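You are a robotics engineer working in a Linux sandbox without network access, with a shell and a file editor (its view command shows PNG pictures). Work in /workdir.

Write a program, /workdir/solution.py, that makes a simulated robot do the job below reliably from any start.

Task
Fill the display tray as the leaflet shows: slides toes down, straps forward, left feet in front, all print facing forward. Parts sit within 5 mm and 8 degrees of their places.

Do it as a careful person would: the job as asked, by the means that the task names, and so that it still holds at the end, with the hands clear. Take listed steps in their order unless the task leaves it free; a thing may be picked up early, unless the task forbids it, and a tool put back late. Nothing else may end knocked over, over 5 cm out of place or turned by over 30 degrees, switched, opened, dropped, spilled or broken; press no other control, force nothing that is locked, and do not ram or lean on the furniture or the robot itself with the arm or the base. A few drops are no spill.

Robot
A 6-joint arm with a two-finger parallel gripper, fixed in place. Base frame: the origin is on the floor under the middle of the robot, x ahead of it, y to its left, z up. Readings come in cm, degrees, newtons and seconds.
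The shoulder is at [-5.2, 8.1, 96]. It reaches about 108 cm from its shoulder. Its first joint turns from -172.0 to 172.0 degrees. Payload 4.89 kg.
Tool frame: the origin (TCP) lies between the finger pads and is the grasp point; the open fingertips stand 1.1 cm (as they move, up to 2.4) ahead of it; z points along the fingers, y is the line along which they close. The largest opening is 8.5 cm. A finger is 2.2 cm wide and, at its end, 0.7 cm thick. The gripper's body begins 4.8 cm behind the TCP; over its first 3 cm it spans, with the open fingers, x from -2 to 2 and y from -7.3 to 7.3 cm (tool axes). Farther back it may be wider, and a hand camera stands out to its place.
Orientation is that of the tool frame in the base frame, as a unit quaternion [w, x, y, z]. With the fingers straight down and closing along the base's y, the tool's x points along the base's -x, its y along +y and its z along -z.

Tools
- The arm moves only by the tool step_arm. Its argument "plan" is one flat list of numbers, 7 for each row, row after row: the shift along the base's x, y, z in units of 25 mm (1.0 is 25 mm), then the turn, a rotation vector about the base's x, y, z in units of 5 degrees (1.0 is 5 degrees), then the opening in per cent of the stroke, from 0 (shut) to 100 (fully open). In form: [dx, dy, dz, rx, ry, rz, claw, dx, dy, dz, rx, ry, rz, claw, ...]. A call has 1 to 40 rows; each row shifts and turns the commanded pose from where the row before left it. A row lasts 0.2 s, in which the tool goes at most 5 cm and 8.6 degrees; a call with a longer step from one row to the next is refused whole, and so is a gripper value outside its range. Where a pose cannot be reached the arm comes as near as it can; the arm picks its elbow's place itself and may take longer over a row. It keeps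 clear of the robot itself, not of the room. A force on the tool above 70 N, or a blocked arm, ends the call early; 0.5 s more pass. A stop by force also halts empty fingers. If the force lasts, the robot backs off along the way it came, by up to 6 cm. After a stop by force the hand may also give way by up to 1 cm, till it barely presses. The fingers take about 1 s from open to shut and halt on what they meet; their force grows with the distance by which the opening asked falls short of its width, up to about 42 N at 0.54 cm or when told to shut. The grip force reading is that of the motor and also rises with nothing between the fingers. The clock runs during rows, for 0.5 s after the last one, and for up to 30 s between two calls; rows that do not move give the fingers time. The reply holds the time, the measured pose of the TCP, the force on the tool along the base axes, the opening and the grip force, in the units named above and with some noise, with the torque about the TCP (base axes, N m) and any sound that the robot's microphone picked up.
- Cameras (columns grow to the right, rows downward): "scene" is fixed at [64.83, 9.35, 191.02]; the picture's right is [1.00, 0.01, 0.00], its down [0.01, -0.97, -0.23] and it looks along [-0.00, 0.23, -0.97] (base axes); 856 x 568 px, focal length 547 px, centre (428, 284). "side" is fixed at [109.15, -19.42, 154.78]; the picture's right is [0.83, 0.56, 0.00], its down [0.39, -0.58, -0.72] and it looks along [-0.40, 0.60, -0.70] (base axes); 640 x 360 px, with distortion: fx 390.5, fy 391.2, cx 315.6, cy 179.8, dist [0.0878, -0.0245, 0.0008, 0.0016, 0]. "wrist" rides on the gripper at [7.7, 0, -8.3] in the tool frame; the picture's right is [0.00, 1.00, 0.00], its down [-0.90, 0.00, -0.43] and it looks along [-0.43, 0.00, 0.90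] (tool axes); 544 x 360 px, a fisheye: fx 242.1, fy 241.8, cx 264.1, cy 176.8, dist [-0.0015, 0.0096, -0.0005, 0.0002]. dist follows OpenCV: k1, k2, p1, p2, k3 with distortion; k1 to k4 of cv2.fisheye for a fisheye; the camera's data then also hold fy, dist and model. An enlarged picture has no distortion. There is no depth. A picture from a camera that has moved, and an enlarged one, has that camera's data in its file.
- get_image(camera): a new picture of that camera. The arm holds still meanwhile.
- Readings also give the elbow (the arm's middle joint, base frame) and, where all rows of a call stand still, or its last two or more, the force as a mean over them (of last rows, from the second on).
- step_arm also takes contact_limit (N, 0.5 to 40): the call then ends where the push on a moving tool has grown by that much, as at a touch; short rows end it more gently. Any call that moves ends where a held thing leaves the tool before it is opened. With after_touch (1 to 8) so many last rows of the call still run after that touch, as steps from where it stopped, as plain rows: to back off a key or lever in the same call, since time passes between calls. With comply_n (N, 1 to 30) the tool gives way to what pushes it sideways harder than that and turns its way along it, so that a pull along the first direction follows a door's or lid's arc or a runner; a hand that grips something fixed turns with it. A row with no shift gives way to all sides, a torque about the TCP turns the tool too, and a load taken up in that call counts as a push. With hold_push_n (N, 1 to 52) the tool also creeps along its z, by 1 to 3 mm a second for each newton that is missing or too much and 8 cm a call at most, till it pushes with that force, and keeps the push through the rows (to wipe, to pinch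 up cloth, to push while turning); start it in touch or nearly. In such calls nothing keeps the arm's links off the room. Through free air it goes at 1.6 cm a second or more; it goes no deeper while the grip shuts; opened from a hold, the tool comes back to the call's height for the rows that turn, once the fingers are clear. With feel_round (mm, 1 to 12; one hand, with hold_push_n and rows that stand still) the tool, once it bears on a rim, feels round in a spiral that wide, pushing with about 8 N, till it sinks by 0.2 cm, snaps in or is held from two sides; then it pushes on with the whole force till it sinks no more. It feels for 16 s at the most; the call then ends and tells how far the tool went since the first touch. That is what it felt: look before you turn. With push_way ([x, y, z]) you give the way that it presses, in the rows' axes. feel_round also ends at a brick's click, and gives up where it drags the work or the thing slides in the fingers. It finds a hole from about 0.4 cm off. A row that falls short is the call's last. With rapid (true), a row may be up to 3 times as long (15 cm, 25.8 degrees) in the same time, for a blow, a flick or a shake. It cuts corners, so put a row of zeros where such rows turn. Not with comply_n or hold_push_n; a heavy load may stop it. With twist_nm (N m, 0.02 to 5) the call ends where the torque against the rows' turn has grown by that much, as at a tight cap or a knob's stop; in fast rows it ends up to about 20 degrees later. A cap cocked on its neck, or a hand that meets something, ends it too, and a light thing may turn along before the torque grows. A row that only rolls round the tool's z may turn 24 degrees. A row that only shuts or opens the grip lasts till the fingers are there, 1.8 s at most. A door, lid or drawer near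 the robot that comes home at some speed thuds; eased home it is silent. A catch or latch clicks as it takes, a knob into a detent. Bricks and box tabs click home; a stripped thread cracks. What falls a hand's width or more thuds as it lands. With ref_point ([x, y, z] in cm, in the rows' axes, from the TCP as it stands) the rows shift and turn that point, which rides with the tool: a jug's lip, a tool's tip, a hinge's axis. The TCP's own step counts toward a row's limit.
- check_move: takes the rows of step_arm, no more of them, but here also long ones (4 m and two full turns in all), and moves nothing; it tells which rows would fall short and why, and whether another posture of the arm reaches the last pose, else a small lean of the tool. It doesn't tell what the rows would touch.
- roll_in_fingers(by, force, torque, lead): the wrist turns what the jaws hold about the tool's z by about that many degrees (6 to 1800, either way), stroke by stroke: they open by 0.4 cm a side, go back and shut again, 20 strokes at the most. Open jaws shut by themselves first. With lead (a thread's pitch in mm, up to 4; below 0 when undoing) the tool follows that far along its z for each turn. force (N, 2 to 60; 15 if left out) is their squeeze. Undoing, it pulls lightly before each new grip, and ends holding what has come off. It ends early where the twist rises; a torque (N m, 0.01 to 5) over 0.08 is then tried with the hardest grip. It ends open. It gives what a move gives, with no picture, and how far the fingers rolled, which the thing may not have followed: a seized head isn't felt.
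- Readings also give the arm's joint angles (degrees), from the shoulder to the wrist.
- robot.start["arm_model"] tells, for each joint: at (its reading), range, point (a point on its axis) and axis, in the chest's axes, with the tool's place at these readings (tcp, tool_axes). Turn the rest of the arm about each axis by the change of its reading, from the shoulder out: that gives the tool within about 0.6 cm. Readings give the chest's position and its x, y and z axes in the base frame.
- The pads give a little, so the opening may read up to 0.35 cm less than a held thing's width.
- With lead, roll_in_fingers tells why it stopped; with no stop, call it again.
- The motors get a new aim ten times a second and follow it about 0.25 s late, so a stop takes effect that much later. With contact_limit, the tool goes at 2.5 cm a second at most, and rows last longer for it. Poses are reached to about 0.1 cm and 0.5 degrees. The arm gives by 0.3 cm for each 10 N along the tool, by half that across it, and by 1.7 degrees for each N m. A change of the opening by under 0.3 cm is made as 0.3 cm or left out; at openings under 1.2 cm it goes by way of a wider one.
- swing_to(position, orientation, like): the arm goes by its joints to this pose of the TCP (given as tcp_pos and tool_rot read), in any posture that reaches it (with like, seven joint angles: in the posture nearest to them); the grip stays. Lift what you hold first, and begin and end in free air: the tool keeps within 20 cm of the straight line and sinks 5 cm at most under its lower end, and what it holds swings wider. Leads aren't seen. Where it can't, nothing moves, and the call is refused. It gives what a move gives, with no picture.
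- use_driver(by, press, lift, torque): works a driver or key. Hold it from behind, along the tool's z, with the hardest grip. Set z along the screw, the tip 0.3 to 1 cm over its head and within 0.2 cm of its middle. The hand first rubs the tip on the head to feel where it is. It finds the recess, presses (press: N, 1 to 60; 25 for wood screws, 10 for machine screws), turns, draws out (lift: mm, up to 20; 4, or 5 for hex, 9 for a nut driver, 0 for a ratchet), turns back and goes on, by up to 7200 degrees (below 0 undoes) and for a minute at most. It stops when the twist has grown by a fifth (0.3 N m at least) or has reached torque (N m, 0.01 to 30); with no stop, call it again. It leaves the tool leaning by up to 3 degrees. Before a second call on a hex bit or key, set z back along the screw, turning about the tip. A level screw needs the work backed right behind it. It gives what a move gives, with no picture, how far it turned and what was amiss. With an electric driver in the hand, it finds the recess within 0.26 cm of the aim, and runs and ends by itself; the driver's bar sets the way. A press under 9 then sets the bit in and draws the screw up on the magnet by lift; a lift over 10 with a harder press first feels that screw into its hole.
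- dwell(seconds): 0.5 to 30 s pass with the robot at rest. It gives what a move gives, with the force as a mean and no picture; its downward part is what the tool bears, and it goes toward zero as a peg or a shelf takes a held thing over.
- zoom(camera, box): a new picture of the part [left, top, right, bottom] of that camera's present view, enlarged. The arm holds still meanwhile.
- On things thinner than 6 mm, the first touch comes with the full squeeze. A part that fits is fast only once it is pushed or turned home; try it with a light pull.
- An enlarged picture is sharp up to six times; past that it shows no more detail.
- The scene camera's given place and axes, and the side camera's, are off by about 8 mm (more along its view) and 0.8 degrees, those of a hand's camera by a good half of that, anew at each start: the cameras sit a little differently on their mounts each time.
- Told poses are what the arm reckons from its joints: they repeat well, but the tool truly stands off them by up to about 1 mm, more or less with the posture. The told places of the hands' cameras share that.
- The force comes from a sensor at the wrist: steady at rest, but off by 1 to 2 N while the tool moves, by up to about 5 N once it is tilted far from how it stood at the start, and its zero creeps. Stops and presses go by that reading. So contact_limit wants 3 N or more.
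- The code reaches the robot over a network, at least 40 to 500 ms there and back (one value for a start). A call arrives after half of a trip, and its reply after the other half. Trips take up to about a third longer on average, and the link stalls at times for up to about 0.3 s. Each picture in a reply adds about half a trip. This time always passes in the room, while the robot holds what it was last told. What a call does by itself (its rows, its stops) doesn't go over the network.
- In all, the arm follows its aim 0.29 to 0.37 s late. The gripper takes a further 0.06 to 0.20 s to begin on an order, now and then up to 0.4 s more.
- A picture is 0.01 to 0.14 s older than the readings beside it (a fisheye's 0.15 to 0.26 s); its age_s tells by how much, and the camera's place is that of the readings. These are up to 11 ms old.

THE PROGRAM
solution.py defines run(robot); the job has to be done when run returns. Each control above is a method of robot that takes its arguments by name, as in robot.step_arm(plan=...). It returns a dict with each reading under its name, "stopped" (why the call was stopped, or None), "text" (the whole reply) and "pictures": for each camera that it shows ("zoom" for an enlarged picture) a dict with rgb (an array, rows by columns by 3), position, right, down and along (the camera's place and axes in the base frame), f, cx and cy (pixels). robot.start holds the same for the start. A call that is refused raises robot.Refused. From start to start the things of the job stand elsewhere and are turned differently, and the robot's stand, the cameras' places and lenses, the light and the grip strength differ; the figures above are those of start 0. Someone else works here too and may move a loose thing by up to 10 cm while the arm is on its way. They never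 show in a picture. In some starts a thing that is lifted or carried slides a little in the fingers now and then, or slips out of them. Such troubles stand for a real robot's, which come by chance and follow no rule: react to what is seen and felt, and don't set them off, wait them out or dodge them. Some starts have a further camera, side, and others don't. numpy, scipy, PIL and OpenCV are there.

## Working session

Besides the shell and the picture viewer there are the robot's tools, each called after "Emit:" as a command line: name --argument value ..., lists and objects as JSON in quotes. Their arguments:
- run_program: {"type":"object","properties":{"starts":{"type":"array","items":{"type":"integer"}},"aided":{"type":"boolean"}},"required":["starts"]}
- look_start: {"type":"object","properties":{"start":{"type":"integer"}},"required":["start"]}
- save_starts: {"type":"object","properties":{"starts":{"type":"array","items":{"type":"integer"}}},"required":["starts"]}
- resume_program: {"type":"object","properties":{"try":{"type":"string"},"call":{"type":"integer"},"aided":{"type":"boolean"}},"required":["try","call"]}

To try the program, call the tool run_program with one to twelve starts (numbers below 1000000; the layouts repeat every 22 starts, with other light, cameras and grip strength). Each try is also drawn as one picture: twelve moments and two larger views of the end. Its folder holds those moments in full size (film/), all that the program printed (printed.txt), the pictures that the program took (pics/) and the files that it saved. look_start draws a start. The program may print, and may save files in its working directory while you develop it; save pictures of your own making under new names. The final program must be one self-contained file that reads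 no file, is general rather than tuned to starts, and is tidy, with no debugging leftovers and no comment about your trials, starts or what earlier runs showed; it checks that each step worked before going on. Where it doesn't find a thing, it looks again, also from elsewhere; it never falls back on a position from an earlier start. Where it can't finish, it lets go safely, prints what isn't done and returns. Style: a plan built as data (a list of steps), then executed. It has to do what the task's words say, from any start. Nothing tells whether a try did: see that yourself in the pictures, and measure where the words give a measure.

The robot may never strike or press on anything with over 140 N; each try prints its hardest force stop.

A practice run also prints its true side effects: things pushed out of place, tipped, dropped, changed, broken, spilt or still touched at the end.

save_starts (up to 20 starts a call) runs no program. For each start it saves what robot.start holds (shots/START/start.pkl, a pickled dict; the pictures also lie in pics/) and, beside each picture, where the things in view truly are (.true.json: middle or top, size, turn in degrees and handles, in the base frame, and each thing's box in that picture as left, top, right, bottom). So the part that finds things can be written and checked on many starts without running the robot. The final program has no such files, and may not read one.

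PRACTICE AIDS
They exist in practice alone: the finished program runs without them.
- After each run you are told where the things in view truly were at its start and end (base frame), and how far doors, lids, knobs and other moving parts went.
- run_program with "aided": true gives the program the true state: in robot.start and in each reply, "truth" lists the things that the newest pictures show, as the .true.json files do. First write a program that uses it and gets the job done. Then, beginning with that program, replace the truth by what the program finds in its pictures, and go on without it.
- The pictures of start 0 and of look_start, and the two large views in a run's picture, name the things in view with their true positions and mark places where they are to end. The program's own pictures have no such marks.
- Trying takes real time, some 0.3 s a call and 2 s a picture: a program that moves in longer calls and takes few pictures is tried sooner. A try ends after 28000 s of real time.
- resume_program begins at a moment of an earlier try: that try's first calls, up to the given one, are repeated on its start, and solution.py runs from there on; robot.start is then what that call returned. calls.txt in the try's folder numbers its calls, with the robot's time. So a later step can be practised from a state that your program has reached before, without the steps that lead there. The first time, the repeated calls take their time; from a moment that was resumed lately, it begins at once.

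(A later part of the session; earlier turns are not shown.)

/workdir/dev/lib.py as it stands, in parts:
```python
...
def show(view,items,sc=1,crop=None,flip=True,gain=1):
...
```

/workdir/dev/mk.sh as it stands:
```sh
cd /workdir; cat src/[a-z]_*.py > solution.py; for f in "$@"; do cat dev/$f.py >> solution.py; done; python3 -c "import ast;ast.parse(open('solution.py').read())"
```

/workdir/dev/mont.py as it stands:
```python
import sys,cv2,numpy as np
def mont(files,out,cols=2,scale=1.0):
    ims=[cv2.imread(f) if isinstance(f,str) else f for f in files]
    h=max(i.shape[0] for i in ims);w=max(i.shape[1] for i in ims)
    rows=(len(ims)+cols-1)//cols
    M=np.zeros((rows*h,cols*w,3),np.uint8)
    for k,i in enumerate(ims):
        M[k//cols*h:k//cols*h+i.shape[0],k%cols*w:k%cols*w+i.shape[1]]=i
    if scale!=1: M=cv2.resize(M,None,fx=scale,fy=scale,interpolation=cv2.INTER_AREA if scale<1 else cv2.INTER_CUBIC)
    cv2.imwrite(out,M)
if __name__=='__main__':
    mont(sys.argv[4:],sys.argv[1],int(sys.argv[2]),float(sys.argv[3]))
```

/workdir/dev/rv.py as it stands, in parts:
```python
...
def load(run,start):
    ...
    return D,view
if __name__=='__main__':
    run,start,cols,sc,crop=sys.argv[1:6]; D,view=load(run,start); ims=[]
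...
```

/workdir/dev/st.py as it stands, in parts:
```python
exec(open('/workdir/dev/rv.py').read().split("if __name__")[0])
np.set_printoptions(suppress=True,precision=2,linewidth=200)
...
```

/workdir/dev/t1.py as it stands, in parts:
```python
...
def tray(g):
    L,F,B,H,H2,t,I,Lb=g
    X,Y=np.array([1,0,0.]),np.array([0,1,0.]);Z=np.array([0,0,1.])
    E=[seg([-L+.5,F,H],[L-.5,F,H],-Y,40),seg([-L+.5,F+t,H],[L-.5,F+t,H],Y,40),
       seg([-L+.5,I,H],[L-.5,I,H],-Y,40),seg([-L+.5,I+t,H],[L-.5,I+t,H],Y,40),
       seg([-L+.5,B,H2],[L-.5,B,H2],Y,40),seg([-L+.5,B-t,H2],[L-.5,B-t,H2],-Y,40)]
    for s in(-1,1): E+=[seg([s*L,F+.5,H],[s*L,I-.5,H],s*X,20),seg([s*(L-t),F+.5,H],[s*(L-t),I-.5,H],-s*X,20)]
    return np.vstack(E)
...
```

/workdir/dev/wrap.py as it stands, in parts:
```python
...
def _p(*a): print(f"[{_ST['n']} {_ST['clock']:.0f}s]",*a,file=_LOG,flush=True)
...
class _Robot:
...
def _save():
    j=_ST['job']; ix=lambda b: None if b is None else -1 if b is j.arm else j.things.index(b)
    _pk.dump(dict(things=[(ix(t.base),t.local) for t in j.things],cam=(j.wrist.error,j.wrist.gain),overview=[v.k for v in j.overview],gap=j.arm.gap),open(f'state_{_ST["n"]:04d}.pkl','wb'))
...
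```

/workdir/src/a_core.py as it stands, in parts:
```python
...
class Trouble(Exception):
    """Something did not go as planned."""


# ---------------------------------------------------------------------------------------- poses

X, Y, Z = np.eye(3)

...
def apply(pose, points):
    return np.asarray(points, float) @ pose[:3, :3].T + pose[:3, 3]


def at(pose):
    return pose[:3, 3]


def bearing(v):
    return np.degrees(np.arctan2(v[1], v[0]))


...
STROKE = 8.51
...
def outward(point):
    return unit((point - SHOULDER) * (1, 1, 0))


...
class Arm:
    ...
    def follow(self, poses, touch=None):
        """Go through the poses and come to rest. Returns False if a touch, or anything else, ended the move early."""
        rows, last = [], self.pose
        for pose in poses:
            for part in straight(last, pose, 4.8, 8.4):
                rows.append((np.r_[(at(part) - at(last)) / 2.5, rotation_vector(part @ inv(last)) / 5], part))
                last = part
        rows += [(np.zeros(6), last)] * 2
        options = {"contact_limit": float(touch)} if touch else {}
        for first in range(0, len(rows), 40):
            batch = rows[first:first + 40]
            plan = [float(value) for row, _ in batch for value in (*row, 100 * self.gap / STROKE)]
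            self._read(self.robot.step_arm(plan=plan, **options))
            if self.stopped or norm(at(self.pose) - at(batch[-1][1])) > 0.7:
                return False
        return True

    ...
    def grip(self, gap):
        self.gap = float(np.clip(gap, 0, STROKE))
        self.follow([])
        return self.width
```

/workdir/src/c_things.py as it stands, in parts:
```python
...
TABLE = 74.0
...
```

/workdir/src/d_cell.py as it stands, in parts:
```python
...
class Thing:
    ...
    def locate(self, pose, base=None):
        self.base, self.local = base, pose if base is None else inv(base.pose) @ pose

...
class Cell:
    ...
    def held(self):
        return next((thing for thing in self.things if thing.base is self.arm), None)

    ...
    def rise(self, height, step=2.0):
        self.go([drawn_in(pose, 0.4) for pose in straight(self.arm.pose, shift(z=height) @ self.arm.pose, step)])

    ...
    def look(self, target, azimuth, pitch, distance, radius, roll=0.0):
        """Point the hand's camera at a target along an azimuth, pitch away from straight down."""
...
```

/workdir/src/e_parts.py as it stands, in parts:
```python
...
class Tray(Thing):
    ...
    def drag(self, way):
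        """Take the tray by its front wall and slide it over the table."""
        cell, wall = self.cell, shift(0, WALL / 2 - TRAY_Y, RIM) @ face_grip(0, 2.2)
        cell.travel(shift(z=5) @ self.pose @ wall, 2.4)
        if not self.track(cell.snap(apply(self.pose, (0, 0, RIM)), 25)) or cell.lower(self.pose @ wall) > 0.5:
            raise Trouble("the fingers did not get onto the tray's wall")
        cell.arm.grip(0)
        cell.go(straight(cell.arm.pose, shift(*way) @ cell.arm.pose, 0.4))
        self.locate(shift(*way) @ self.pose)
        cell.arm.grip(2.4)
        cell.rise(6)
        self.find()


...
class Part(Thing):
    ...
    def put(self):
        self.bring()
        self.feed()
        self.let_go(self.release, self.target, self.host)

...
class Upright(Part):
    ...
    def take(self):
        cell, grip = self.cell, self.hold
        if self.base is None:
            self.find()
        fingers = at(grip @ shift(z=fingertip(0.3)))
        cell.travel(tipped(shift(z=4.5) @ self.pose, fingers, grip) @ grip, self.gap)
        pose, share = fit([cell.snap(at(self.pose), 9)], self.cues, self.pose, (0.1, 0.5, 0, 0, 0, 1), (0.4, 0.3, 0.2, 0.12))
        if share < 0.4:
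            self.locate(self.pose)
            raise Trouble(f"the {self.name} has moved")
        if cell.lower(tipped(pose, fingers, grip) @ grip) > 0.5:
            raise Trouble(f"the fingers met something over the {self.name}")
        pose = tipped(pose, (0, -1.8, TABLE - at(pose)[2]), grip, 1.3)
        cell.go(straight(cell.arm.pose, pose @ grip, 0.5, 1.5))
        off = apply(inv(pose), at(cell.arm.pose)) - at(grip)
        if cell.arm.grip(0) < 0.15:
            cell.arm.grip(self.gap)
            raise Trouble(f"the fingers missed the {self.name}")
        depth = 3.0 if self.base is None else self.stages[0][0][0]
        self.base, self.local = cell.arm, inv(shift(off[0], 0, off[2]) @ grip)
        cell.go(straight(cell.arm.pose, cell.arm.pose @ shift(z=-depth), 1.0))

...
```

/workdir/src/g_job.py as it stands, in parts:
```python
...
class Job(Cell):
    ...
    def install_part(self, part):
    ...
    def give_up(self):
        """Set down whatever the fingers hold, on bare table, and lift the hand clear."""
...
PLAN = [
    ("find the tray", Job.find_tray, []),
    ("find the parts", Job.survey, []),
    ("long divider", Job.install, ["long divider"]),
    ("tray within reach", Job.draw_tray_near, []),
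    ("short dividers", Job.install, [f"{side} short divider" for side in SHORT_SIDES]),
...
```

View /workdir/v/a.png

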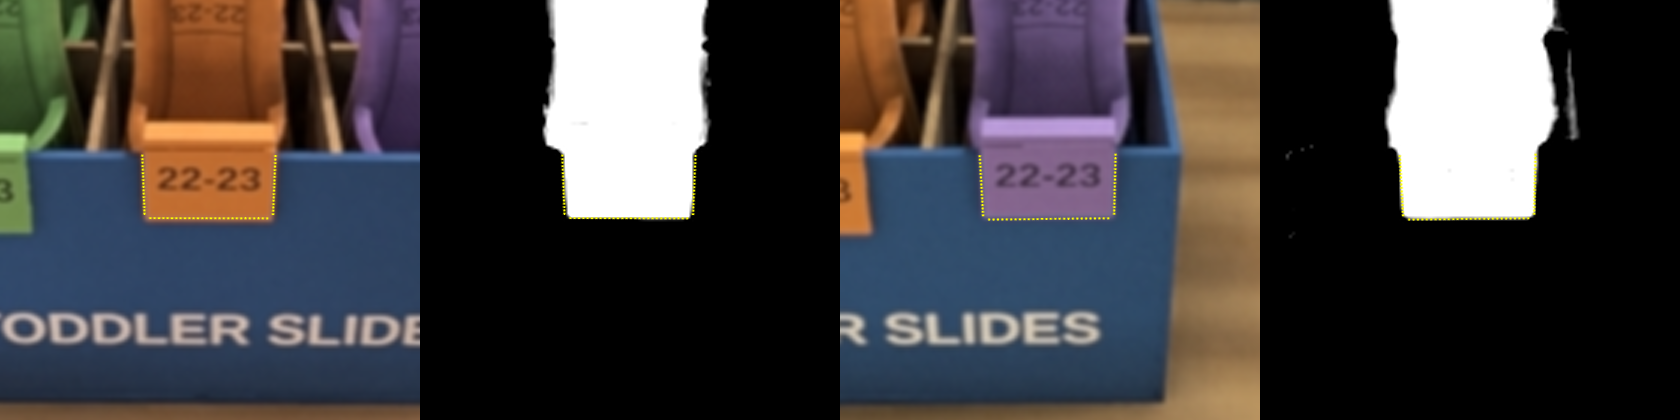

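```bash
cd /workdir && cp -r src old/src_v3 && python3 - <<'E'
import re
def sub(f,a,b,n=1):
    s=open(f).read(); assert a in s,(f,a); open(f,'w').write(s.replace(a,b,n))
A,C,D,E,F,G=[f'src/{n}.py' for n in 'a_core c_things d_cell e_parts f_slides g_job'.split()]
sub(A,'''    """Something did not go as planned."""
''','''    """Something did not go as planned."""


class EmptyHand(Trouble):
    """The fingers were told to shut, and hold nothing."""
''')
sub(A,'''            if self.stopped or norm(''','''            if self.gap == 0 and (self.width < 0.15 or "left the tool" in (self.stopped or "")):
                raise EmptyHand("it is not in the fingers")
            if self.stopped or norm(''')
sub(E,'''        if cell.arm.grip(0) < 0.15:
            cell.arm.grip(self.gap)
            raise Trouble(f"the fingers missed the {self.name}")
''','''        cell.arm.grip(0)
''')
E
cat > dev/drop.py <<'E'


# ---- fault injection: let a held part fall at a chosen row
import random as _rnd
_DR=dict(left=None,rng=_rnd.Random())
_ga=_Robot.__getattr__
def _ga2(s,n):
    f=_ga(s,n)
    if n!='step_arm': return f
    def g(**k):
        j=_ST['job']; rows=np.array(k['plan']).reshape(-1,7)
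        if _DR['left'] is None or not j or not j.held or j.arm.gap>0: return f(**k)
        moving=np.flatnonzero(abs(rows[:,:6]).sum(1)>0)
        if _DR['left']>=len(moving): _DR['left']-=len(moving); return f(**k)
        i=moving[_DR['left']]; _DR['left']=None
        rows=np.vstack([rows,np.zeros((3,7))])[:i+3][:40]; rows[i:,6]=min(100,100*(j.arm.width+1.6)/STROKE)
        r=dict(f(plan=rows.ravel().tolist())); r['stopped']='stopped in row: the held thing left the tool'
        _p('INJECT',j.held.name,'at',apply(inv(j.tray.pose),at(j.held.pose))); return r
    return g
_Robot.__getattr__=_ga2
E
cat > dev/collect.py <<'E'


def _collect(job,names):
    out=[]
    for name,lo,hi in names:
        part=job.parts[name]; _p('STEP',name); _ST['part']=name
        try:
            if lo is None: job.install_part(part); continue
            _DR['left']=_DR['rng'].randint(lo,hi)
            part.take(); part.put()
            if _DR['left'] is not None: _DR['left']=None; _p('NODROP')
        except EmptyHand:
            pose=part.pose; part.locate(pose); job.arm.grip(STROKE); job.rise(8); _save(); n=_ST['n']
            mid=apply(pose,part.bounds.mean((0,1))); spot=np.r_[mid[:2],TABLE+5]; k0=len(_ST['views'])
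            for az,pitch in ((-100,38),(-45,42),(0,5),(45,42),(100,38)): job.look(spot,bearing(outward(spot))+az,pitch,40,24)
            out.append(dict(name=name,pose=pose,n=n,views=list(range(k0,len(_ST['views'])))))
            part.locate(None); _pk.dump(out,open('drops.pkl','wb'))
        except Trouble: 
            _DR['left']=None
            if job.held: job.give_up()
            job.arm.grip(STROKE); job.rise(8)
_CARDS=[('long divider',2,19),('left short divider',2,28),('middle short divider',2,28),('right short divider',2,28),('header',2,18),('pink clip',2,16),('star',2,22)]
PLAN[2:]=[('x',_collect,[_CARDS])]
E
sh dev/mk.sh wrap drop collect
```

```text
(no output)
```

Emit:
run_program --starts '[1,3,6,8,13,14,16,18]' --aided true

```text
start 1: the program ran to its end; ended at 465 s after 206 calls; force stops 0; side effects: none; picture: runs/018_start1/film.png
truly, at the start (base frame, cm): display tray middle [55.4, 55.3, 79.6], turned -40.0 degrees; long divider middle [47.4, 47.1, 79.2], turned -42.0 degrees; short divider middle [80.2, 26.5, 79.2], turned 35.0 degrees; short divider middle [82.3, 23.7, 79.2], turned 35.0 degrees; short divider middle [84.3, 20.8, 79.2], turned 35.0 degrees; pink left-foot toddler slide middle [31.5, 58.6, 76.4], turned -42.0 degrees; pink right-foot toddler slide middle [80.7, 39.0, 76.4], turned 141.0 degrees; pink size clip middle [42.2, 41.6, 77.1], turned -49.0 degrees; green left-foot toddler slide middle [61.4, 31.1, 76.4], turned -44.0 degrees; green right-foot toddler slide middle [52.2, 84.3, 76.4], turned -37.0 degrees; green size clip middle [34.9, 49.9, 77.1], turned -49.0 degrees; orange left-foot toddler slide middle [32.7, 84.6, 76.4], turned 123.0 degrees; orange right-foot toddler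 slide middle [74.2, 44.5, 76.4], turned -43.0 degrees; orange size clip middle [45.8, 37.5, 77.1], turned -49.0 degrees; purple left-foot toddler slide middle [68.6, 26.2, 76.4], turned 136.0 degrees; purple right-foot toddler slide middle [25.0, 66.2, 76.4], turned -47.0 degrees
truly, at the end (base frame, cm): display tray middle [55.4, 55.2, 79.6], turned -40.0 degrees; long divider middle [47.7, 47.2, 79.2], turned -43.0 degrees; short divider middle [53.0, 60.1, 79.7], turned 26.0 degrees; short divider middle [55.1, 55.0, 79.1], turned 50.0 degrees; short divider middle [78.8, 23.8, 76.4], turned 37.0 degrees; pink left-foot toddler slide middle [31.5, 58.6, 76.4], turned -42.0 degrees; pink right-foot toddler slide middle [80.7, 39.0, 76.4], turned 141.0 degrees; pink size clip middle [36.9, 52.8, 74.7], turned -57.0 degrees; green left-foot toddler slide middle [61.4, 31.1, 76.4], turned -44.0 degrees; green right-foot toddler slide middle [52.2, 84.3, 76.4], turned -37.0 degrees; green size clip middle [34.9, 49.9, 77.1], turned -49.0 degrees; orange left-foot toddler slide middle [32.7, 84.6, 76.4], turned 123.0 degrees; orange right-foot toddler slide middle [74.2, 44.5, 76.4], turned -43.0 degrees; orange size clip middle [45.8, 37.5, 77.1], turned -49.0 degrees; purple left-foot toddler slide middle [68.6, 26.2, 76.4], turned 136.0 degrees; purple right-foot toddler slide middle [25.0, 66.2, 76.4], turned -47.0 degrees
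The tray is filled.

start 3: the program ran to its end; ended at 436 s after 214 calls; force stops 0; side effects: none; picture: runs/018_start3/film.png
truly, at the start (base frame, cm): display tray middle [54.1, 61.0, 79.6], turned -47.0 degrees; long divider middle [45.0, 48.5, 79.2], turned -49.0 degrees; short divider middle [74.8, 23.1, 79.2], turned 26.0 degrees; short divider middle [76.4, 19.9, 79.2], turned 26.0 degrees; short divider middle [77.9, 16.8, 79.2], turned 26.0 degrees; pink left-foot toddler slide middle [30.9, 66.0, 76.4], turned -46.0 degrees; pink right-foot toddler slide middle [81.0, 38.6, 76.4], turned 127.0 degrees; pink size clip middle [38.4, 45.3, 77.1], turned -48.0 degrees; green left-foot toddler slide middle [59.3, 36.4, 76.4], turned -49.0 degrees; green right-foot toddler slide middle [44.1, 89.2, 76.4], turned -42.0 degrees; green size clip middle [31.1, 53.5, 77.1], turned -48.0 degrees; orange left-foot toddler slide middle [23.6, 86.8, 76.4], turned 160.0 degrees; orange right-foot toddler slide middle [72.6, 48.6, 76.4], turned -54.0 degrees; orange size clip middle [42.1, 41.1, 77.1], turned -48.0 degrees; purple left-foot toddler slide middle [65.1, 26.7, 76.4], turned 124.0 degrees; purple right-foot toddler slide middle [27.8, 75.3, 76.4], turned -39.0 degrees
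truly, at the end (base frame, cm): display tray middle [54.1, 61.0, 79.6], turned -47.0 degrees; long divider middle [53.8, 60.8, 79.1], turned -47.0 degrees; short divider middle [56.0, 58.4, 83.8], turned 50.0 degrees; short divider middle [76.3, 19.9, 79.2], turned 27.0 degrees; short divider middle [58.4, 55.9, 79.1], turned 50.0 degrees; pink left-foot toddler slide middle [30.9, 66.0, 76.4], turned -46.0 degrees; pink right-foot toddler slide middle [81.0, 38.6, 76.4], turned 127.0 degrees; pink size clip middle [40.9, 63.3, 75.5], turned -52.0 degrees; green left-foot toddler slide middle [59.3, 36.4, 76.4], turned -49.0 degrees; green right-foot toddler slide middle [44.1, 89.2, 76.4], turned -42.0 degrees; green size clip middle [31.2, 53.5, 77.1], turned -49.0 degrees; orange left-foot toddler slide middle [23.6, 86.8, 76.4], turned 160.0 degrees; orange right-foot toddler slide middle [72.6, 48.6, 76.4], turned -54.0 degrees; orange size clip middle [42.1, 41.1, 77.1], turned -49.0 degrees; purple left-foot toddler slide middle [65.1, 26.7, 76.4], turned 124.0 degrees; purple right-foot toddler slide middle [27.8, 75.3, 76.4], turned -39.0 degrees
The tray is filled.

start 6: the program ran to its end; ended at 423 s after 190 calls; force stops 0; side effects: none; picture: runs/018_start6/film.png
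truly, at the start (base frame, cm): display tray middle [57.3, 70.8, 79.6], turned -51.0 degrees; long divider middle [46.6, 60.2, 79.2], turned -49.0 degrees; short divider middle [75.1, 33.6, 79.2], turned 24.0 degrees; short divider middle [76.5, 30.4, 79.2], turned 24.0 degrees; short divider middle [77.9, 27.2, 79.2], turned 24.0 degrees; pink left-foot toddler slide middle [34.2, 74.6, 76.4], turned -45.0 degrees; pink right-foot toddler slide middle [82.7, 49.9, 76.4], turned 130.0 degrees; pink size clip middle [43.0, 53.6, 77.1], turned -45.0 degrees; green left-foot toddler slide middle [61.5, 45.9, 76.4], turned -49.0 degrees; green right-foot toddler slide middle [42.5, 93.8, 76.4], turned -62.0 degrees; green size clip middle [35.3, 61.4, 77.1], turned -45.0 degrees; orange left-foot toddler slide middle [20.9, 90.1, 76.4], turned 118.0 degrees; orange right-foot toddler slide middle [75.5, 57.4, 76.4], turned -26.0 degrees; orange size clip middle [46.9, 49.7, 77.1], turned -45.0 degrees; purple left-foot toddler slide middle [66.3, 38.7, 76.4], turned 137.0 degrees; purple right-foot toddler slide middle [27.3, 80.9, 76.4], turned -45.0 degrees
truly, at the end (base frame, cm): display tray middle [51.4, 79.0, 79.6], turned -52.0 degrees; long divider middle [51.2, 79.1, 85.9], turned -52.0 degrees; short divider middle [71.7, 39.3, 76.9], turned 36.0 degrees; short divider middle [63.4, 64.7, 74.1], turned 38.0 degrees; short divider middle [77.0, 26.6, 79.2], turned 25.0 degrees; pink left-foot toddler slide middle [34.2, 74.6, 76.4], turned -45.0 degrees; pink right-foot toddler slide middle [82.7, 49.9, 76.4], turned 130.0 degrees; pink size clip middle [40.5, 72.7, 74.4], turned -37.0 degrees; green left-foot toddler slide middle [61.5, 45.9, 76.4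], turned -49.0 degrees; green right-foot toddler slide middle [42.4, 93.9, 76.4], turned -60.0 degrees; green size clip middle [35.3, 61.4, 77.1], turned -45.0 degrees; orange left-foot toddler slide middle [20.9, 90.1, 76.4], turned 118.0 degrees; orange right-foot toddler slide middle [75.5, 57.4, 76.4], turned -26.0 degrees; orange size clip middle [46.9, 49.7, 77.1], turned -45.0 degrees; purple left-foot toddler slide middle [66.3, 38.7, 76.4], turned 137.0 degrees; purple right-foot toddler slide middle [27.3, 80.9, 76.4], turned -45.0 degrees
The tray is filled.

start 8: the program ran to its end; ended at 447 s after 201 calls; force stops 0; side effects: none; picture: runs/018_start8/film.png
truly, at the start (base frame, cm): display tray middle [42.6, 63.0, 79.6], turned -56.0 degrees; long divider middle [34.6, 52.7, 79.2], turned -41.0 degrees; short divider middle [76.1, 39.2, 79.2], turned 25.0 degrees; short divider middle [77.6, 36.1, 79.2], turned 25.0 degrees; short divider middle [79.1, 32.9, 79.2], turned 25.0 degrees; pink left-foot toddler slide middle [18.2, 66.6, 76.4], turned -41.0 degrees; pink right-foot toddler slide middle [66.9, 44.5, 76.4], turned 141.0 degrees; pink size clip middle [28.7, 49.2, 77.1], turned -48.0 degrees; green left-foot toddler slide middle [48.0, 39.1, 76.4], turned -49.0 degrees; green right-foot toddler slide middle [35.1, 87.3, 76.4], turned -57.0 degrees; green size clip middle [21.4, 57.4, 77.1], turned -48.0 degrees; orange left-foot toddler slide middle [11.4, 91.1, 76.4], turned 146.0 degrees; orange right-foot toddler slide middle [62.6, 53.5, 76.4], turned -45.0 degrees; orange size clip middle [32.3, 45.1, 77.1], turned -48.0 degrees; purple left-foot toddler slide middle [55.1, 28.7, 76.4], turned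 147.0 degrees; purple right-foot toddler slide middle [16.5, 78.0, 76.4], turned -48.0 degrees
truly, at the end (base frame, cm): display tray middle [42.6, 63.0, 79.6], turned -56.0 degrees; long divider middle [36.0, 54.1, 80.6], turned -42.0 degrees; short divider middle [75.8, 39.2, 79.3], turned 25.0 degrees; short divider middle [42.3, 62.7, 79.1], turned 34.0 degrees; short divider middle [61.7, 49.7, 77.4], turned 36.0 degrees; pink left-foot toddler slide middle [18.2, 66.6, 76.4], turned -41.0 degrees; pink right-foot toddler slide middle [66.9, 44.5, 76.4], turned 141.0 degrees; pink size clip middle [30.1, 66.7, 74.4], turned -57.0 degrees; green left-foot toddler slide middle [48.0, 39.1, 76.4], turned -49.0 degrees; green right-foot toddler slide middle [35.1, 87.3, 76.4], turned -57.0 degrees; green size clip middle [21.4, 57.4, 77.1], turned -48.0 degrees; orange left-foot toddler slide middle [11.4, 91.1, 76.4], turned 146.0 degrees; orange right-foot toddler slide middle [62.6, 53.5, 76.4], turned -45.0 degrees; orange size clip middle [32.3, 45.1, 77.1], turned -48.0 degrees; purple left-foot toddler slide middle [55.1, 28.7, 76.4], turned 147.0 degrees; purple right-foot toddler slide middle [16.5, 78.0, 76.4], turned -48.0 degrees
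The tray is filled.

start 13: the program ran to its end; ended at 371 s after 177 calls; force stops 1, the hardest at 70 N; side effects: none; picture: runs/018_start13/film.png
truly, at the start (base frame, cm): display tray middle [56.4, 57.1, 79.6], turned -48.0 degrees; long divider middle [47.3, 48.5, 79.2], turned -32.0 degrees; short divider middle [74.7, 21.8, 79.2], turned 40.0 degrees; short divider middle [77.0, 19.2, 79.2], turned 40.0 degrees; short divider middle [79.3, 16.5, 79.2], turned 40.0 degrees; pink left-foot toddler slide middle [32.5, 60.5, 76.4], turned -49.0 degrees; pink right-foot toddler slide middle [85.6, 38.8, 76.4], turned 124.0 degrees; pink size clip middle [41.4, 41.8, 77.1], turned -50.0 degrees; green left-foot toddler slide middle [61.6, 33.1, 76.4], turned -56.0 degrees; green right-foot toddler slide middle [40.1, 77.0, 76.4], turned -45.0 degrees; green size clip middle [34.4, 50.3, 77.1], turned -50.0 degrees; orange left-foot toddler slide middle [33.7, 85.8, 76.4], turned 144.0 degrees; orange right-foot toddler slide middle [73.4, 46.1, 76.4], turned -41.0 degrees; orange size clip middle [44.9, 37.6, 77.1], turned -50.0 degrees; purple left-foot toddler slide middle [66.5, 24.9, 76.4], turned 136.0 degrees; purple right-foot toddler slide middle [26.7, 66.4, 76.4], turned -47.0 degrees
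truly, at the end (base frame, cm): display tray middle [40.8, 71.3, 79.6], turned -54.0 degrees; long divider middle [40.5, 71.0, 79.1], turned -54.0 degrees; short divider middle [62.2, 90.4, 78.8], turned -136.0 degrees; short divider middle [54.3, 82.0, 74.1], turned 103.0 degrees; short divider middle [79.0, 16.0, 79.3], turned 40.0 degrees; pink left-foot toddler slide middle [31.7, 59.9, 76.4], turned -51.0 degrees; pink right-foot toddler slide middle [85.6, 38.8, 76.4], turned 124.0 degrees; pink size clip middle [23.1, 73.8, 74.4], turned -46.0 degrees; green left-foot toddler slide middle [61.6, 33.1, 76.4], turned -56.0 degrees; green right-foot toddler slide middle [33.0, 86.1, 76.4], turned -47.0 degrees; green size clip middle [34.4, 50.3, 77.1], turned -51.0 degrees; orange left-foot toddler slide middle [29.7, 90.4, 76.4], turned 135.0 degrees; orange right-foot toddler slide middle [73.4, 46.1, 76.4], turned -41.0 degrees; orange size clip middle [44.8, 37.5, 77.1], turned -51.0 degrees; purple left-foot toddler slide middle [66.5, 24.9, 76.4], turned 136.0 degrees; purple right-foot toddler slide middle [26.6, 66.4, 76.4], turned -47.0 degrees
The tray is filled.

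start 14: the program ran to its end; ended at 462 s after 193 calls; force stops 0; side effects: none; picture: runs/018_start14/film.png
truly, at the start (base frame, cm): display tray middle [58.2, 64.6, 79.6], turned -45.0 degrees; long divider middle [49.6, 55.3, 79.2], turned -36.0 degrees; short divider middle [85.2, 34.4, 79.2], turned 18.0 degrees; short divider middle [86.3, 31.1, 79.2], turned 18.0 degrees; short divider middle [87.4, 27.8, 79.2], turned 18.0 degrees; pink left-foot toddler slide middle [33.0, 69.3, 76.4], turned -43.0 degrees; pink right-foot toddler slide middle [81.3, 47.2, 76.4], turned 135.0 degrees; pink size clip middle [42.0, 49.7, 77.1], turned -46.0 degrees; green left-foot toddler slide middle [60.9, 38.5, 76.4], turned -54.0 degrees; green right-foot toddler slide middle [44.5, 91.7, 76.4], turned -55.0 degrees; green size clip middle [34.5, 57.7, 77.1], turned -46.0 degrees; orange left-foot toddler slide middle [31.2, 93.1, 76.4], turned 143.0 degrees; orange right-foot toddler slide middle [75.9, 52.6, 76.4], turned -44.0 degrees; orange size clip middle [45.8, 45.7, 77.1], turned -46.0 degrees; purple left-foot toddler slide middle [66.8, 31.4, 76.4], turned 139.0 degrees; purple right-foot toddler slide middle [25.3, 73.6, 76.4], turned -49.0 degrees
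truly, at the end (base frame, cm): display tray middle [47.2, 74.7, 79.6], turned -40.0 degrees; long divider middle [46.7, 74.2, 84.8], turned -41.0 degrees; short divider middle [67.5, 56.2, 74.1], turned 59.0 degrees; short divider middle [86.1, 31.0, 79.2], turned 18.0 degrees; short divider middle [87.1, 22.5, 76.6], turned 19.0 degrees; pink left-foot toddler slide middle [32.8, 69.1, 76.4], turned -42.0 degrees; pink right-foot toddler slide middle [81.3, 47.2, 76.4], turned 135.0 degrees; pink size clip middle [21.3, 79.6, 74.4], turned -48.0 degrees; green left-foot toddler slide middle [60.9, 38.5, 76.4], turned -54.0 degrees; green right-foot toddler slide middle [43.8, 92.7, 76.4], turned -68.0 degrees; green size clip middle [34.4, 57.6, 77.1], turned -47.0 degrees; orange left-foot toddler slide middle [31.2, 93.1, 76.4], turned 143.0 degrees; orange right-foot toddler slide middle [75.9, 52.6, 76.4], turned -44.0 degrees; orange size clip middle [45.8, 45.7, 77.1], turned -47.0 degrees; purple left-foot toddler slide middle [66.8, 31.4, 76.4], turned 139.0 degrees; purple right-foot toddler slide middle [25.3, 73.6, 76.4], turned -49.0 degrees
The tray is filled.

start 16: the program ran to its end; ended at 408 s after 193 calls; force stops 1, the hardest at 70 N; side effects: none; picture: runs/018_start16/film.png
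truly, at the start (base frame, cm): display tray middle [54.8, 52.8, 79.6], turned -48.0 degrees; long divider middle [43.5, 44.3, 79.2], turned -49.0 degrees; short divider middle [72.1, 16.4, 79.2], turned 45.0 degrees; short divider middle [74.5, 13.9, 79.2], turned 45.0 degrees; short divider middle [77.0, 11.4, 79.2], turned 45.0 degrees; pink left-foot toddler slide middle [28.2, 55.9, 76.4], turned -44.0 degrees; pink right-foot toddler slide middle [80.2, 32.2, 76.4], turned 117.0 degrees; pink size clip middle [38.6, 38.5, 77.1], turned -46.0 degrees; green left-foot toddler slide middle [56.8, 26.1, 76.4], turned -45.0 degrees; green right-foot toddler slide middle [47.0, 84.2, 76.4], turned -14.0 degrees; green size clip middle [31.0, 46.5, 77.1], turned -46.0 degrees; orange left-foot toddler slide middle [16.2, 74.3, 76.4], turned 132.0 degrees; orange right-foot toddler slide middle [73.5, 43.4, 76.4], turned -39.0 degrees; orange size clip middle [42.4, 34.5, 77.1], turned -46.0 degrees; purple left-foot toddler slide middle [65.1, 19.6, 76.4], turned 135.0 degrees; purple right-foot toddler slide middle [23.8, 64.0, 76.4], turned -37.0 degrees
truly, at the end (base frame, cm): display tray middle [45.9, 64.0, 79.6], turned -52.0 degrees; long divider middle [45.6, 63.9, 79.2], turned -52.0 degrees; short divider middle [61.1, 38.0, 74.1], turned 25.0 degrees; short divider middle [39.1, 69.2, 88.7], turned 42.0 degrees; short divider middle [76.4, 11.0, 79.3], turned 45.0 degrees; pink left-foot toddler slide middle [28.2, 55.9, 76.4], turned -44.0 degrees; pink right-foot toddler slide middle [80.2, 32.2, 76.4], turned 117.0 degrees; pink size clip middle [38.1, 38.8, 77.1], turned -47.0 degrees; green left-foot toddler slide middle [56.8, 26.1, 76.4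], turned -45.0 degrees; green right-foot toddler slide middle [47.0, 84.2, 76.4], turned -14.0 degrees; green size clip middle [30.9, 46.4, 77.1], turned -46.0 degrees; orange left-foot toddler slide middle [16.2, 74.3, 76.4], turned 132.0 degrees; orange right-foot toddler slide middle [73.5, 43.4, 76.4], turned -39.0 degrees; orange size clip middle [42.3, 34.5, 77.1], turned -46.0 degrees; purple left-foot toddler slide middle [65.1, 19.6, 76.4], turned 135.0 degrees; purple right-foot toddler slide middle [23.8, 64.0, 76.4], turned -37.0 degrees
The tray is filled.

start 18: the program ran to its end; ended at 426 s after 191 calls; force stops 0; side effects: none; picture: runs/018_start18/film.png
truly, at the start (base frame, cm): display tray middle [50.8, 57.2, 79.6], turned -44.0 degrees; long divider middle [39.6, 46.7, 79.2], turned -51.0 degrees; short divider middle [71.2, 22.0, 79.2], turned 69.0 degrees; short divider middle [74.4, 20.8, 79.2], turned 69.0 degrees; short divider middle [77.7, 19.6, 79.2], turned 69.0 degrees; pink left-foot toddler slide middle [27.2, 62.4, 76.4], turned -43.0 degrees; pink right-foot toddler slide middle [75.8, 41.6, 76.4], turned 136.0 degrees; pink size clip middle [34.0, 41.8, 77.1], turned -48.0 degrees; green left-foot toddler slide middle [54.3, 32.7, 76.4], turned -35.0 degrees; green right-foot toddler slide middle [37.3, 81.2, 76.4], turned -49.0 degrees; green size clip middle [26.6, 50.0, 77.1], turned -48.0 degrees; orange left-foot toddler slide middle [24.9, 88.0, 76.4], turned 133.0 degrees; orange right-foot toddler slide middle [69.4, 48.1, 76.4], turned -44.0 degrees; orange size clip middle [37.7, 37.7, 77.1], turned -48.0 degrees; purple left-foot toddler slide middle [62.6, 27.9, 76.4], turned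 137.0 degrees; purple right-foot toddler slide middle [21.1, 68.6, 76.4], turned -47.0 degrees
truly, at the end (base frame, cm): display tray middle [50.9, 57.3, 79.6], turned -45.0 degrees; long divider middle [42.7, 49.0, 78.6], turned -50.0 degrees; short divider middle [66.3, 26.3, 76.8], turned 67.0 degrees; short divider middle [54.3, 53.4, 74.5], turned 45.0 degrees; short divider middle [65.7, 36.3, 77.7], turned 76.0 degrees; pink left-foot toddler slide middle [27.2, 62.4, 76.4], turned -43.0 degrees; pink right-foot toddler slide middle [75.8, 41.6, 76.4], turned 136.0 degrees; pink size clip middle [35.0, 49.0, 76.7], turned -52.0 degrees; green left-foot toddler slide middle [54.3, 32.7, 76.4], turned -35.0 degrees; green right-foot toddler slide middle [37.3, 81.2, 76.4], turned -49.0 degrees; green size clip middle [26.6, 50.0, 77.1], turned -48.0 degrees; orange left-foot toddler slide middle [24.9, 88.0, 76.4], turned 133.0 degrees; orange right-foot toddler slide middle [69.4, 48.1, 76.4], turned -44.0 degrees; orange size clip middle [37.6, 37.7, 77.1], turned -48.0 degrees; purple left-foot toddler slide middle [62.6, 27.9, 76.4], turned 137.0 degrees; purple right-foot toddler slide middle [21.1, 68.6, 76.4], turned -47.0 degrees
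Stopped: the arm did not get through (None). Not done: x.
```

```bash
cd /workdir && cat > dev/drops.py <<'E'
exec(open('/workdir/dev/rv.py').read().split("if __name__")[0])
np.set_printoptions(suppress=True,precision=2,linewidth=200)
import os
def drops(run,pat=''):
    for d in sorted(glob.glob(f'/workdir/runs/{run:03d}_start*'),key=lambda d:int(d.split('start')[1])):
        if not os.path.exists(d+'/drops.pkl'): continue
        st=int(d.split('start')[1]); D,view=load(run,st)
        for e in pickle.load(open(d+'/drops.pkl','rb')):
            if re.search(pat,e['name']): yield st,e,view,D
import re
if __name__=='__main__':
    ims=[]
    for st,e,view,D in drops(int(sys.argv[1]),sys.argv[2]):
        v=view(e['views'][int(sys.argv[3])]); im=show(v,[],float(sys.argv[4])); cv2.putText(im,f"{st} {e['name'][:6]}",(5,16),0,0.55,(0,255,255),2); ims.append(im)
    mont(ims,'/workdir/v/a.png',int(sys.argv[5]))
E
grep -h "INJECT\|STOP.*left the\|NODROP\|SLIP" runs/018_start*/log.txt | grep -c "left the"; grep "STOP.*left the\|SLIP" runs/018_start*/log.txt | cut -c1-150 | head -20; python3 dev/drops.py 18 "long|header" 1 0.65 4
```

```text
1
runs/018_start13/log.txt:[104 207s]    STOP row  5: the held thing left the tool; the commanded pose is now the me [0.1, -0.3, 0.2] w 0.0
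```

View /workdir/v/a.png

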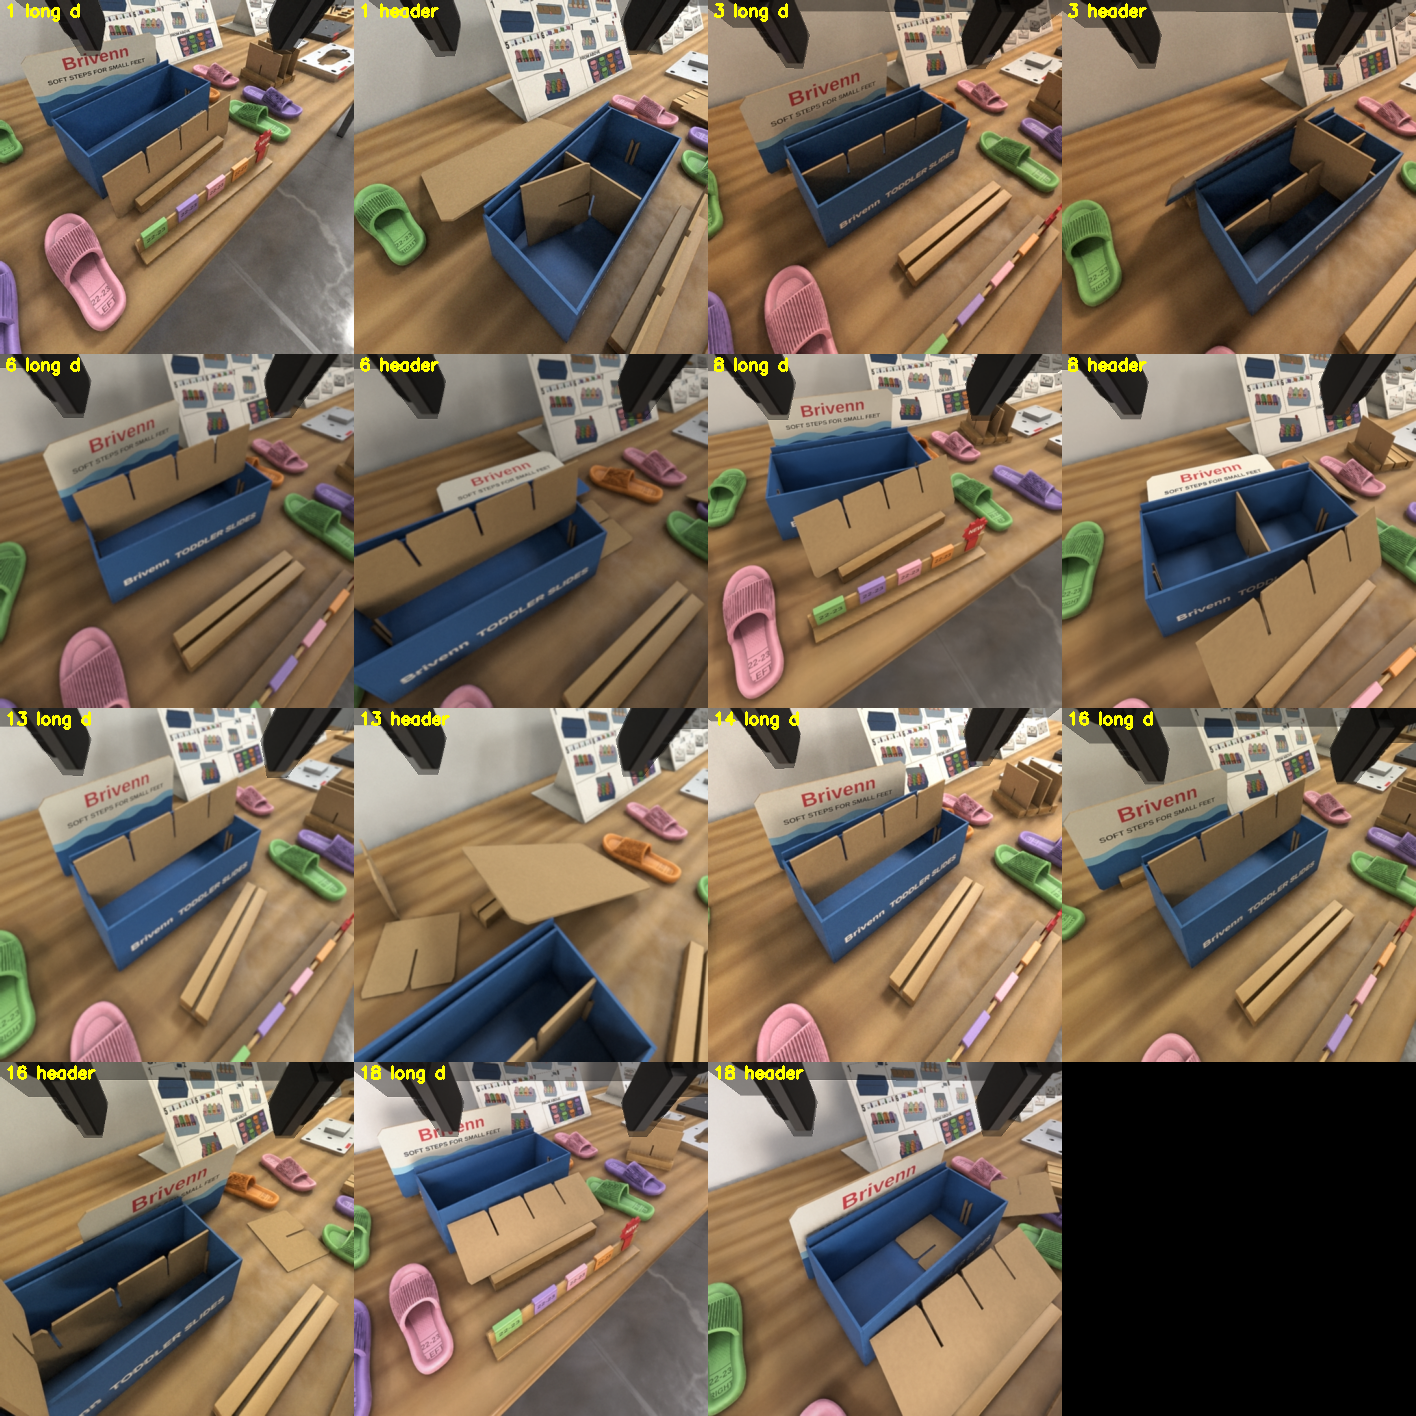

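```bash
cd /workdir && python3 dev/drops.py 18 "short" 2 0.48 6; grep -A1 "STOP.*left the" runs/018_start13/log.txt | cut -c1-100; grep -B6 "STOP.*left the" runs/018_start13/log.txt | cut -c1-130
```

```text
[104 207s]    STOP row  5: the held thing left the tool; the commanded pose is now the me [0.1, -0.3
[104 207s] TROUBLE ('it is not in the fingers',) follow<go
[96 193s]    truth orange left-fo [ 29.7  90.3  76.4 135.    0. ] from [ 30.1  90.1  76.4 136.    0. ]
[98 197s]   scan examine<find line [(0.59, [79.3, 16.4], 41)]
[98 197s]   fit examine<find [34, 35] [-0.01  0.04  0.    0.    0.   -0.51] 1.0
[100 199s]   fit take<_collect [36] [ 0.01  0.02  0.    0.    0.   -0.03] 1.0
[101 202s]   lower take<_collect left -0.01 off [-0.05 -0.    0.01  0.04 -0.11 -0.13] F [ 0.15 -0.15  0.2 ] w 1.79
[103 206s]   grip take<_collect 0.0 -> 0.27
[104 207s]    STOP row  5: the held thing left the tool; the commanded pose is now the me [0.1, -0.3, 0.2] w 0.0
```

View /workdir/v/a.png

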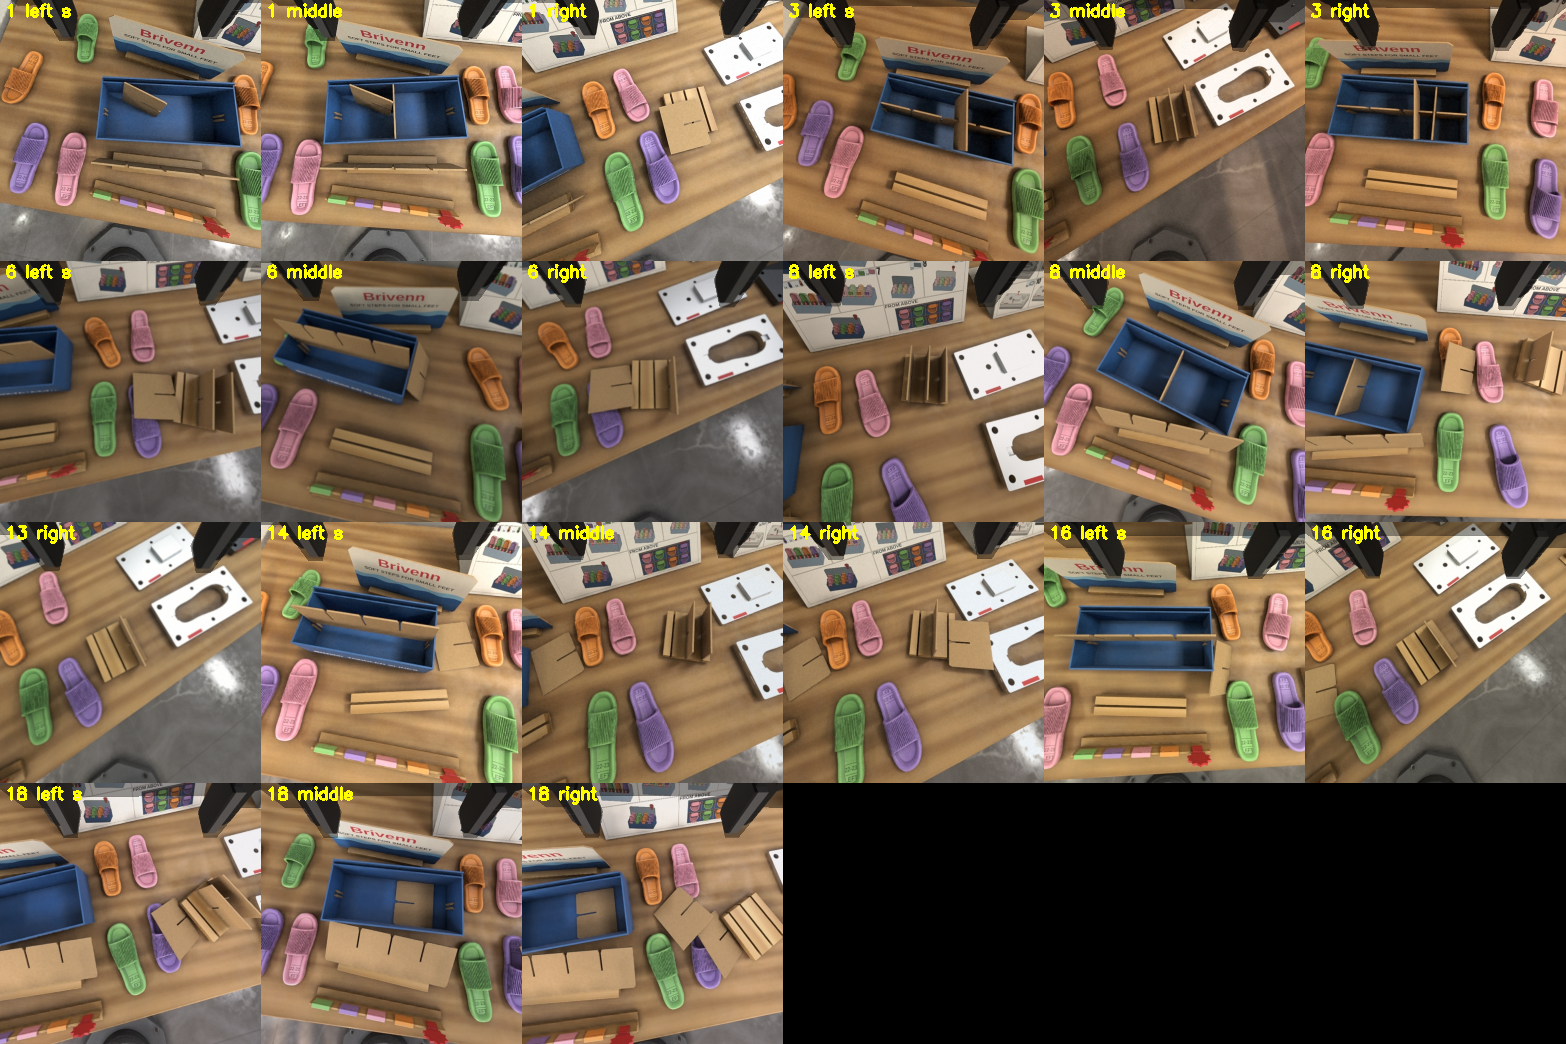

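```bash
cd /workdir && sed -i 's/part.locate(None); _pk.dump/_pk.dump/' dev/collect.py && cat > dev/collect2.py <<'E'
_L=[(n,None,None) for n in ('long divider','left short divider','middle short divider','right short divider')]
_L+=[(f'{c} right slide',3,26) for c in ('pink','orange')]+[('green right slide',None,None)]+[(f'{c} left slide',3,30) for c in ('pink','green','purple')]+[('purple right slide',16,34)]
_L+=[(f'{c} clip',3,15) for c in ('pink','green','orange')]+[('star',4,20)]
PLAN[2:]=[('x',_collect,[_L])]
E
sh dev/mk.sh wrap drop collect collect2
```

```text
(no output)
```

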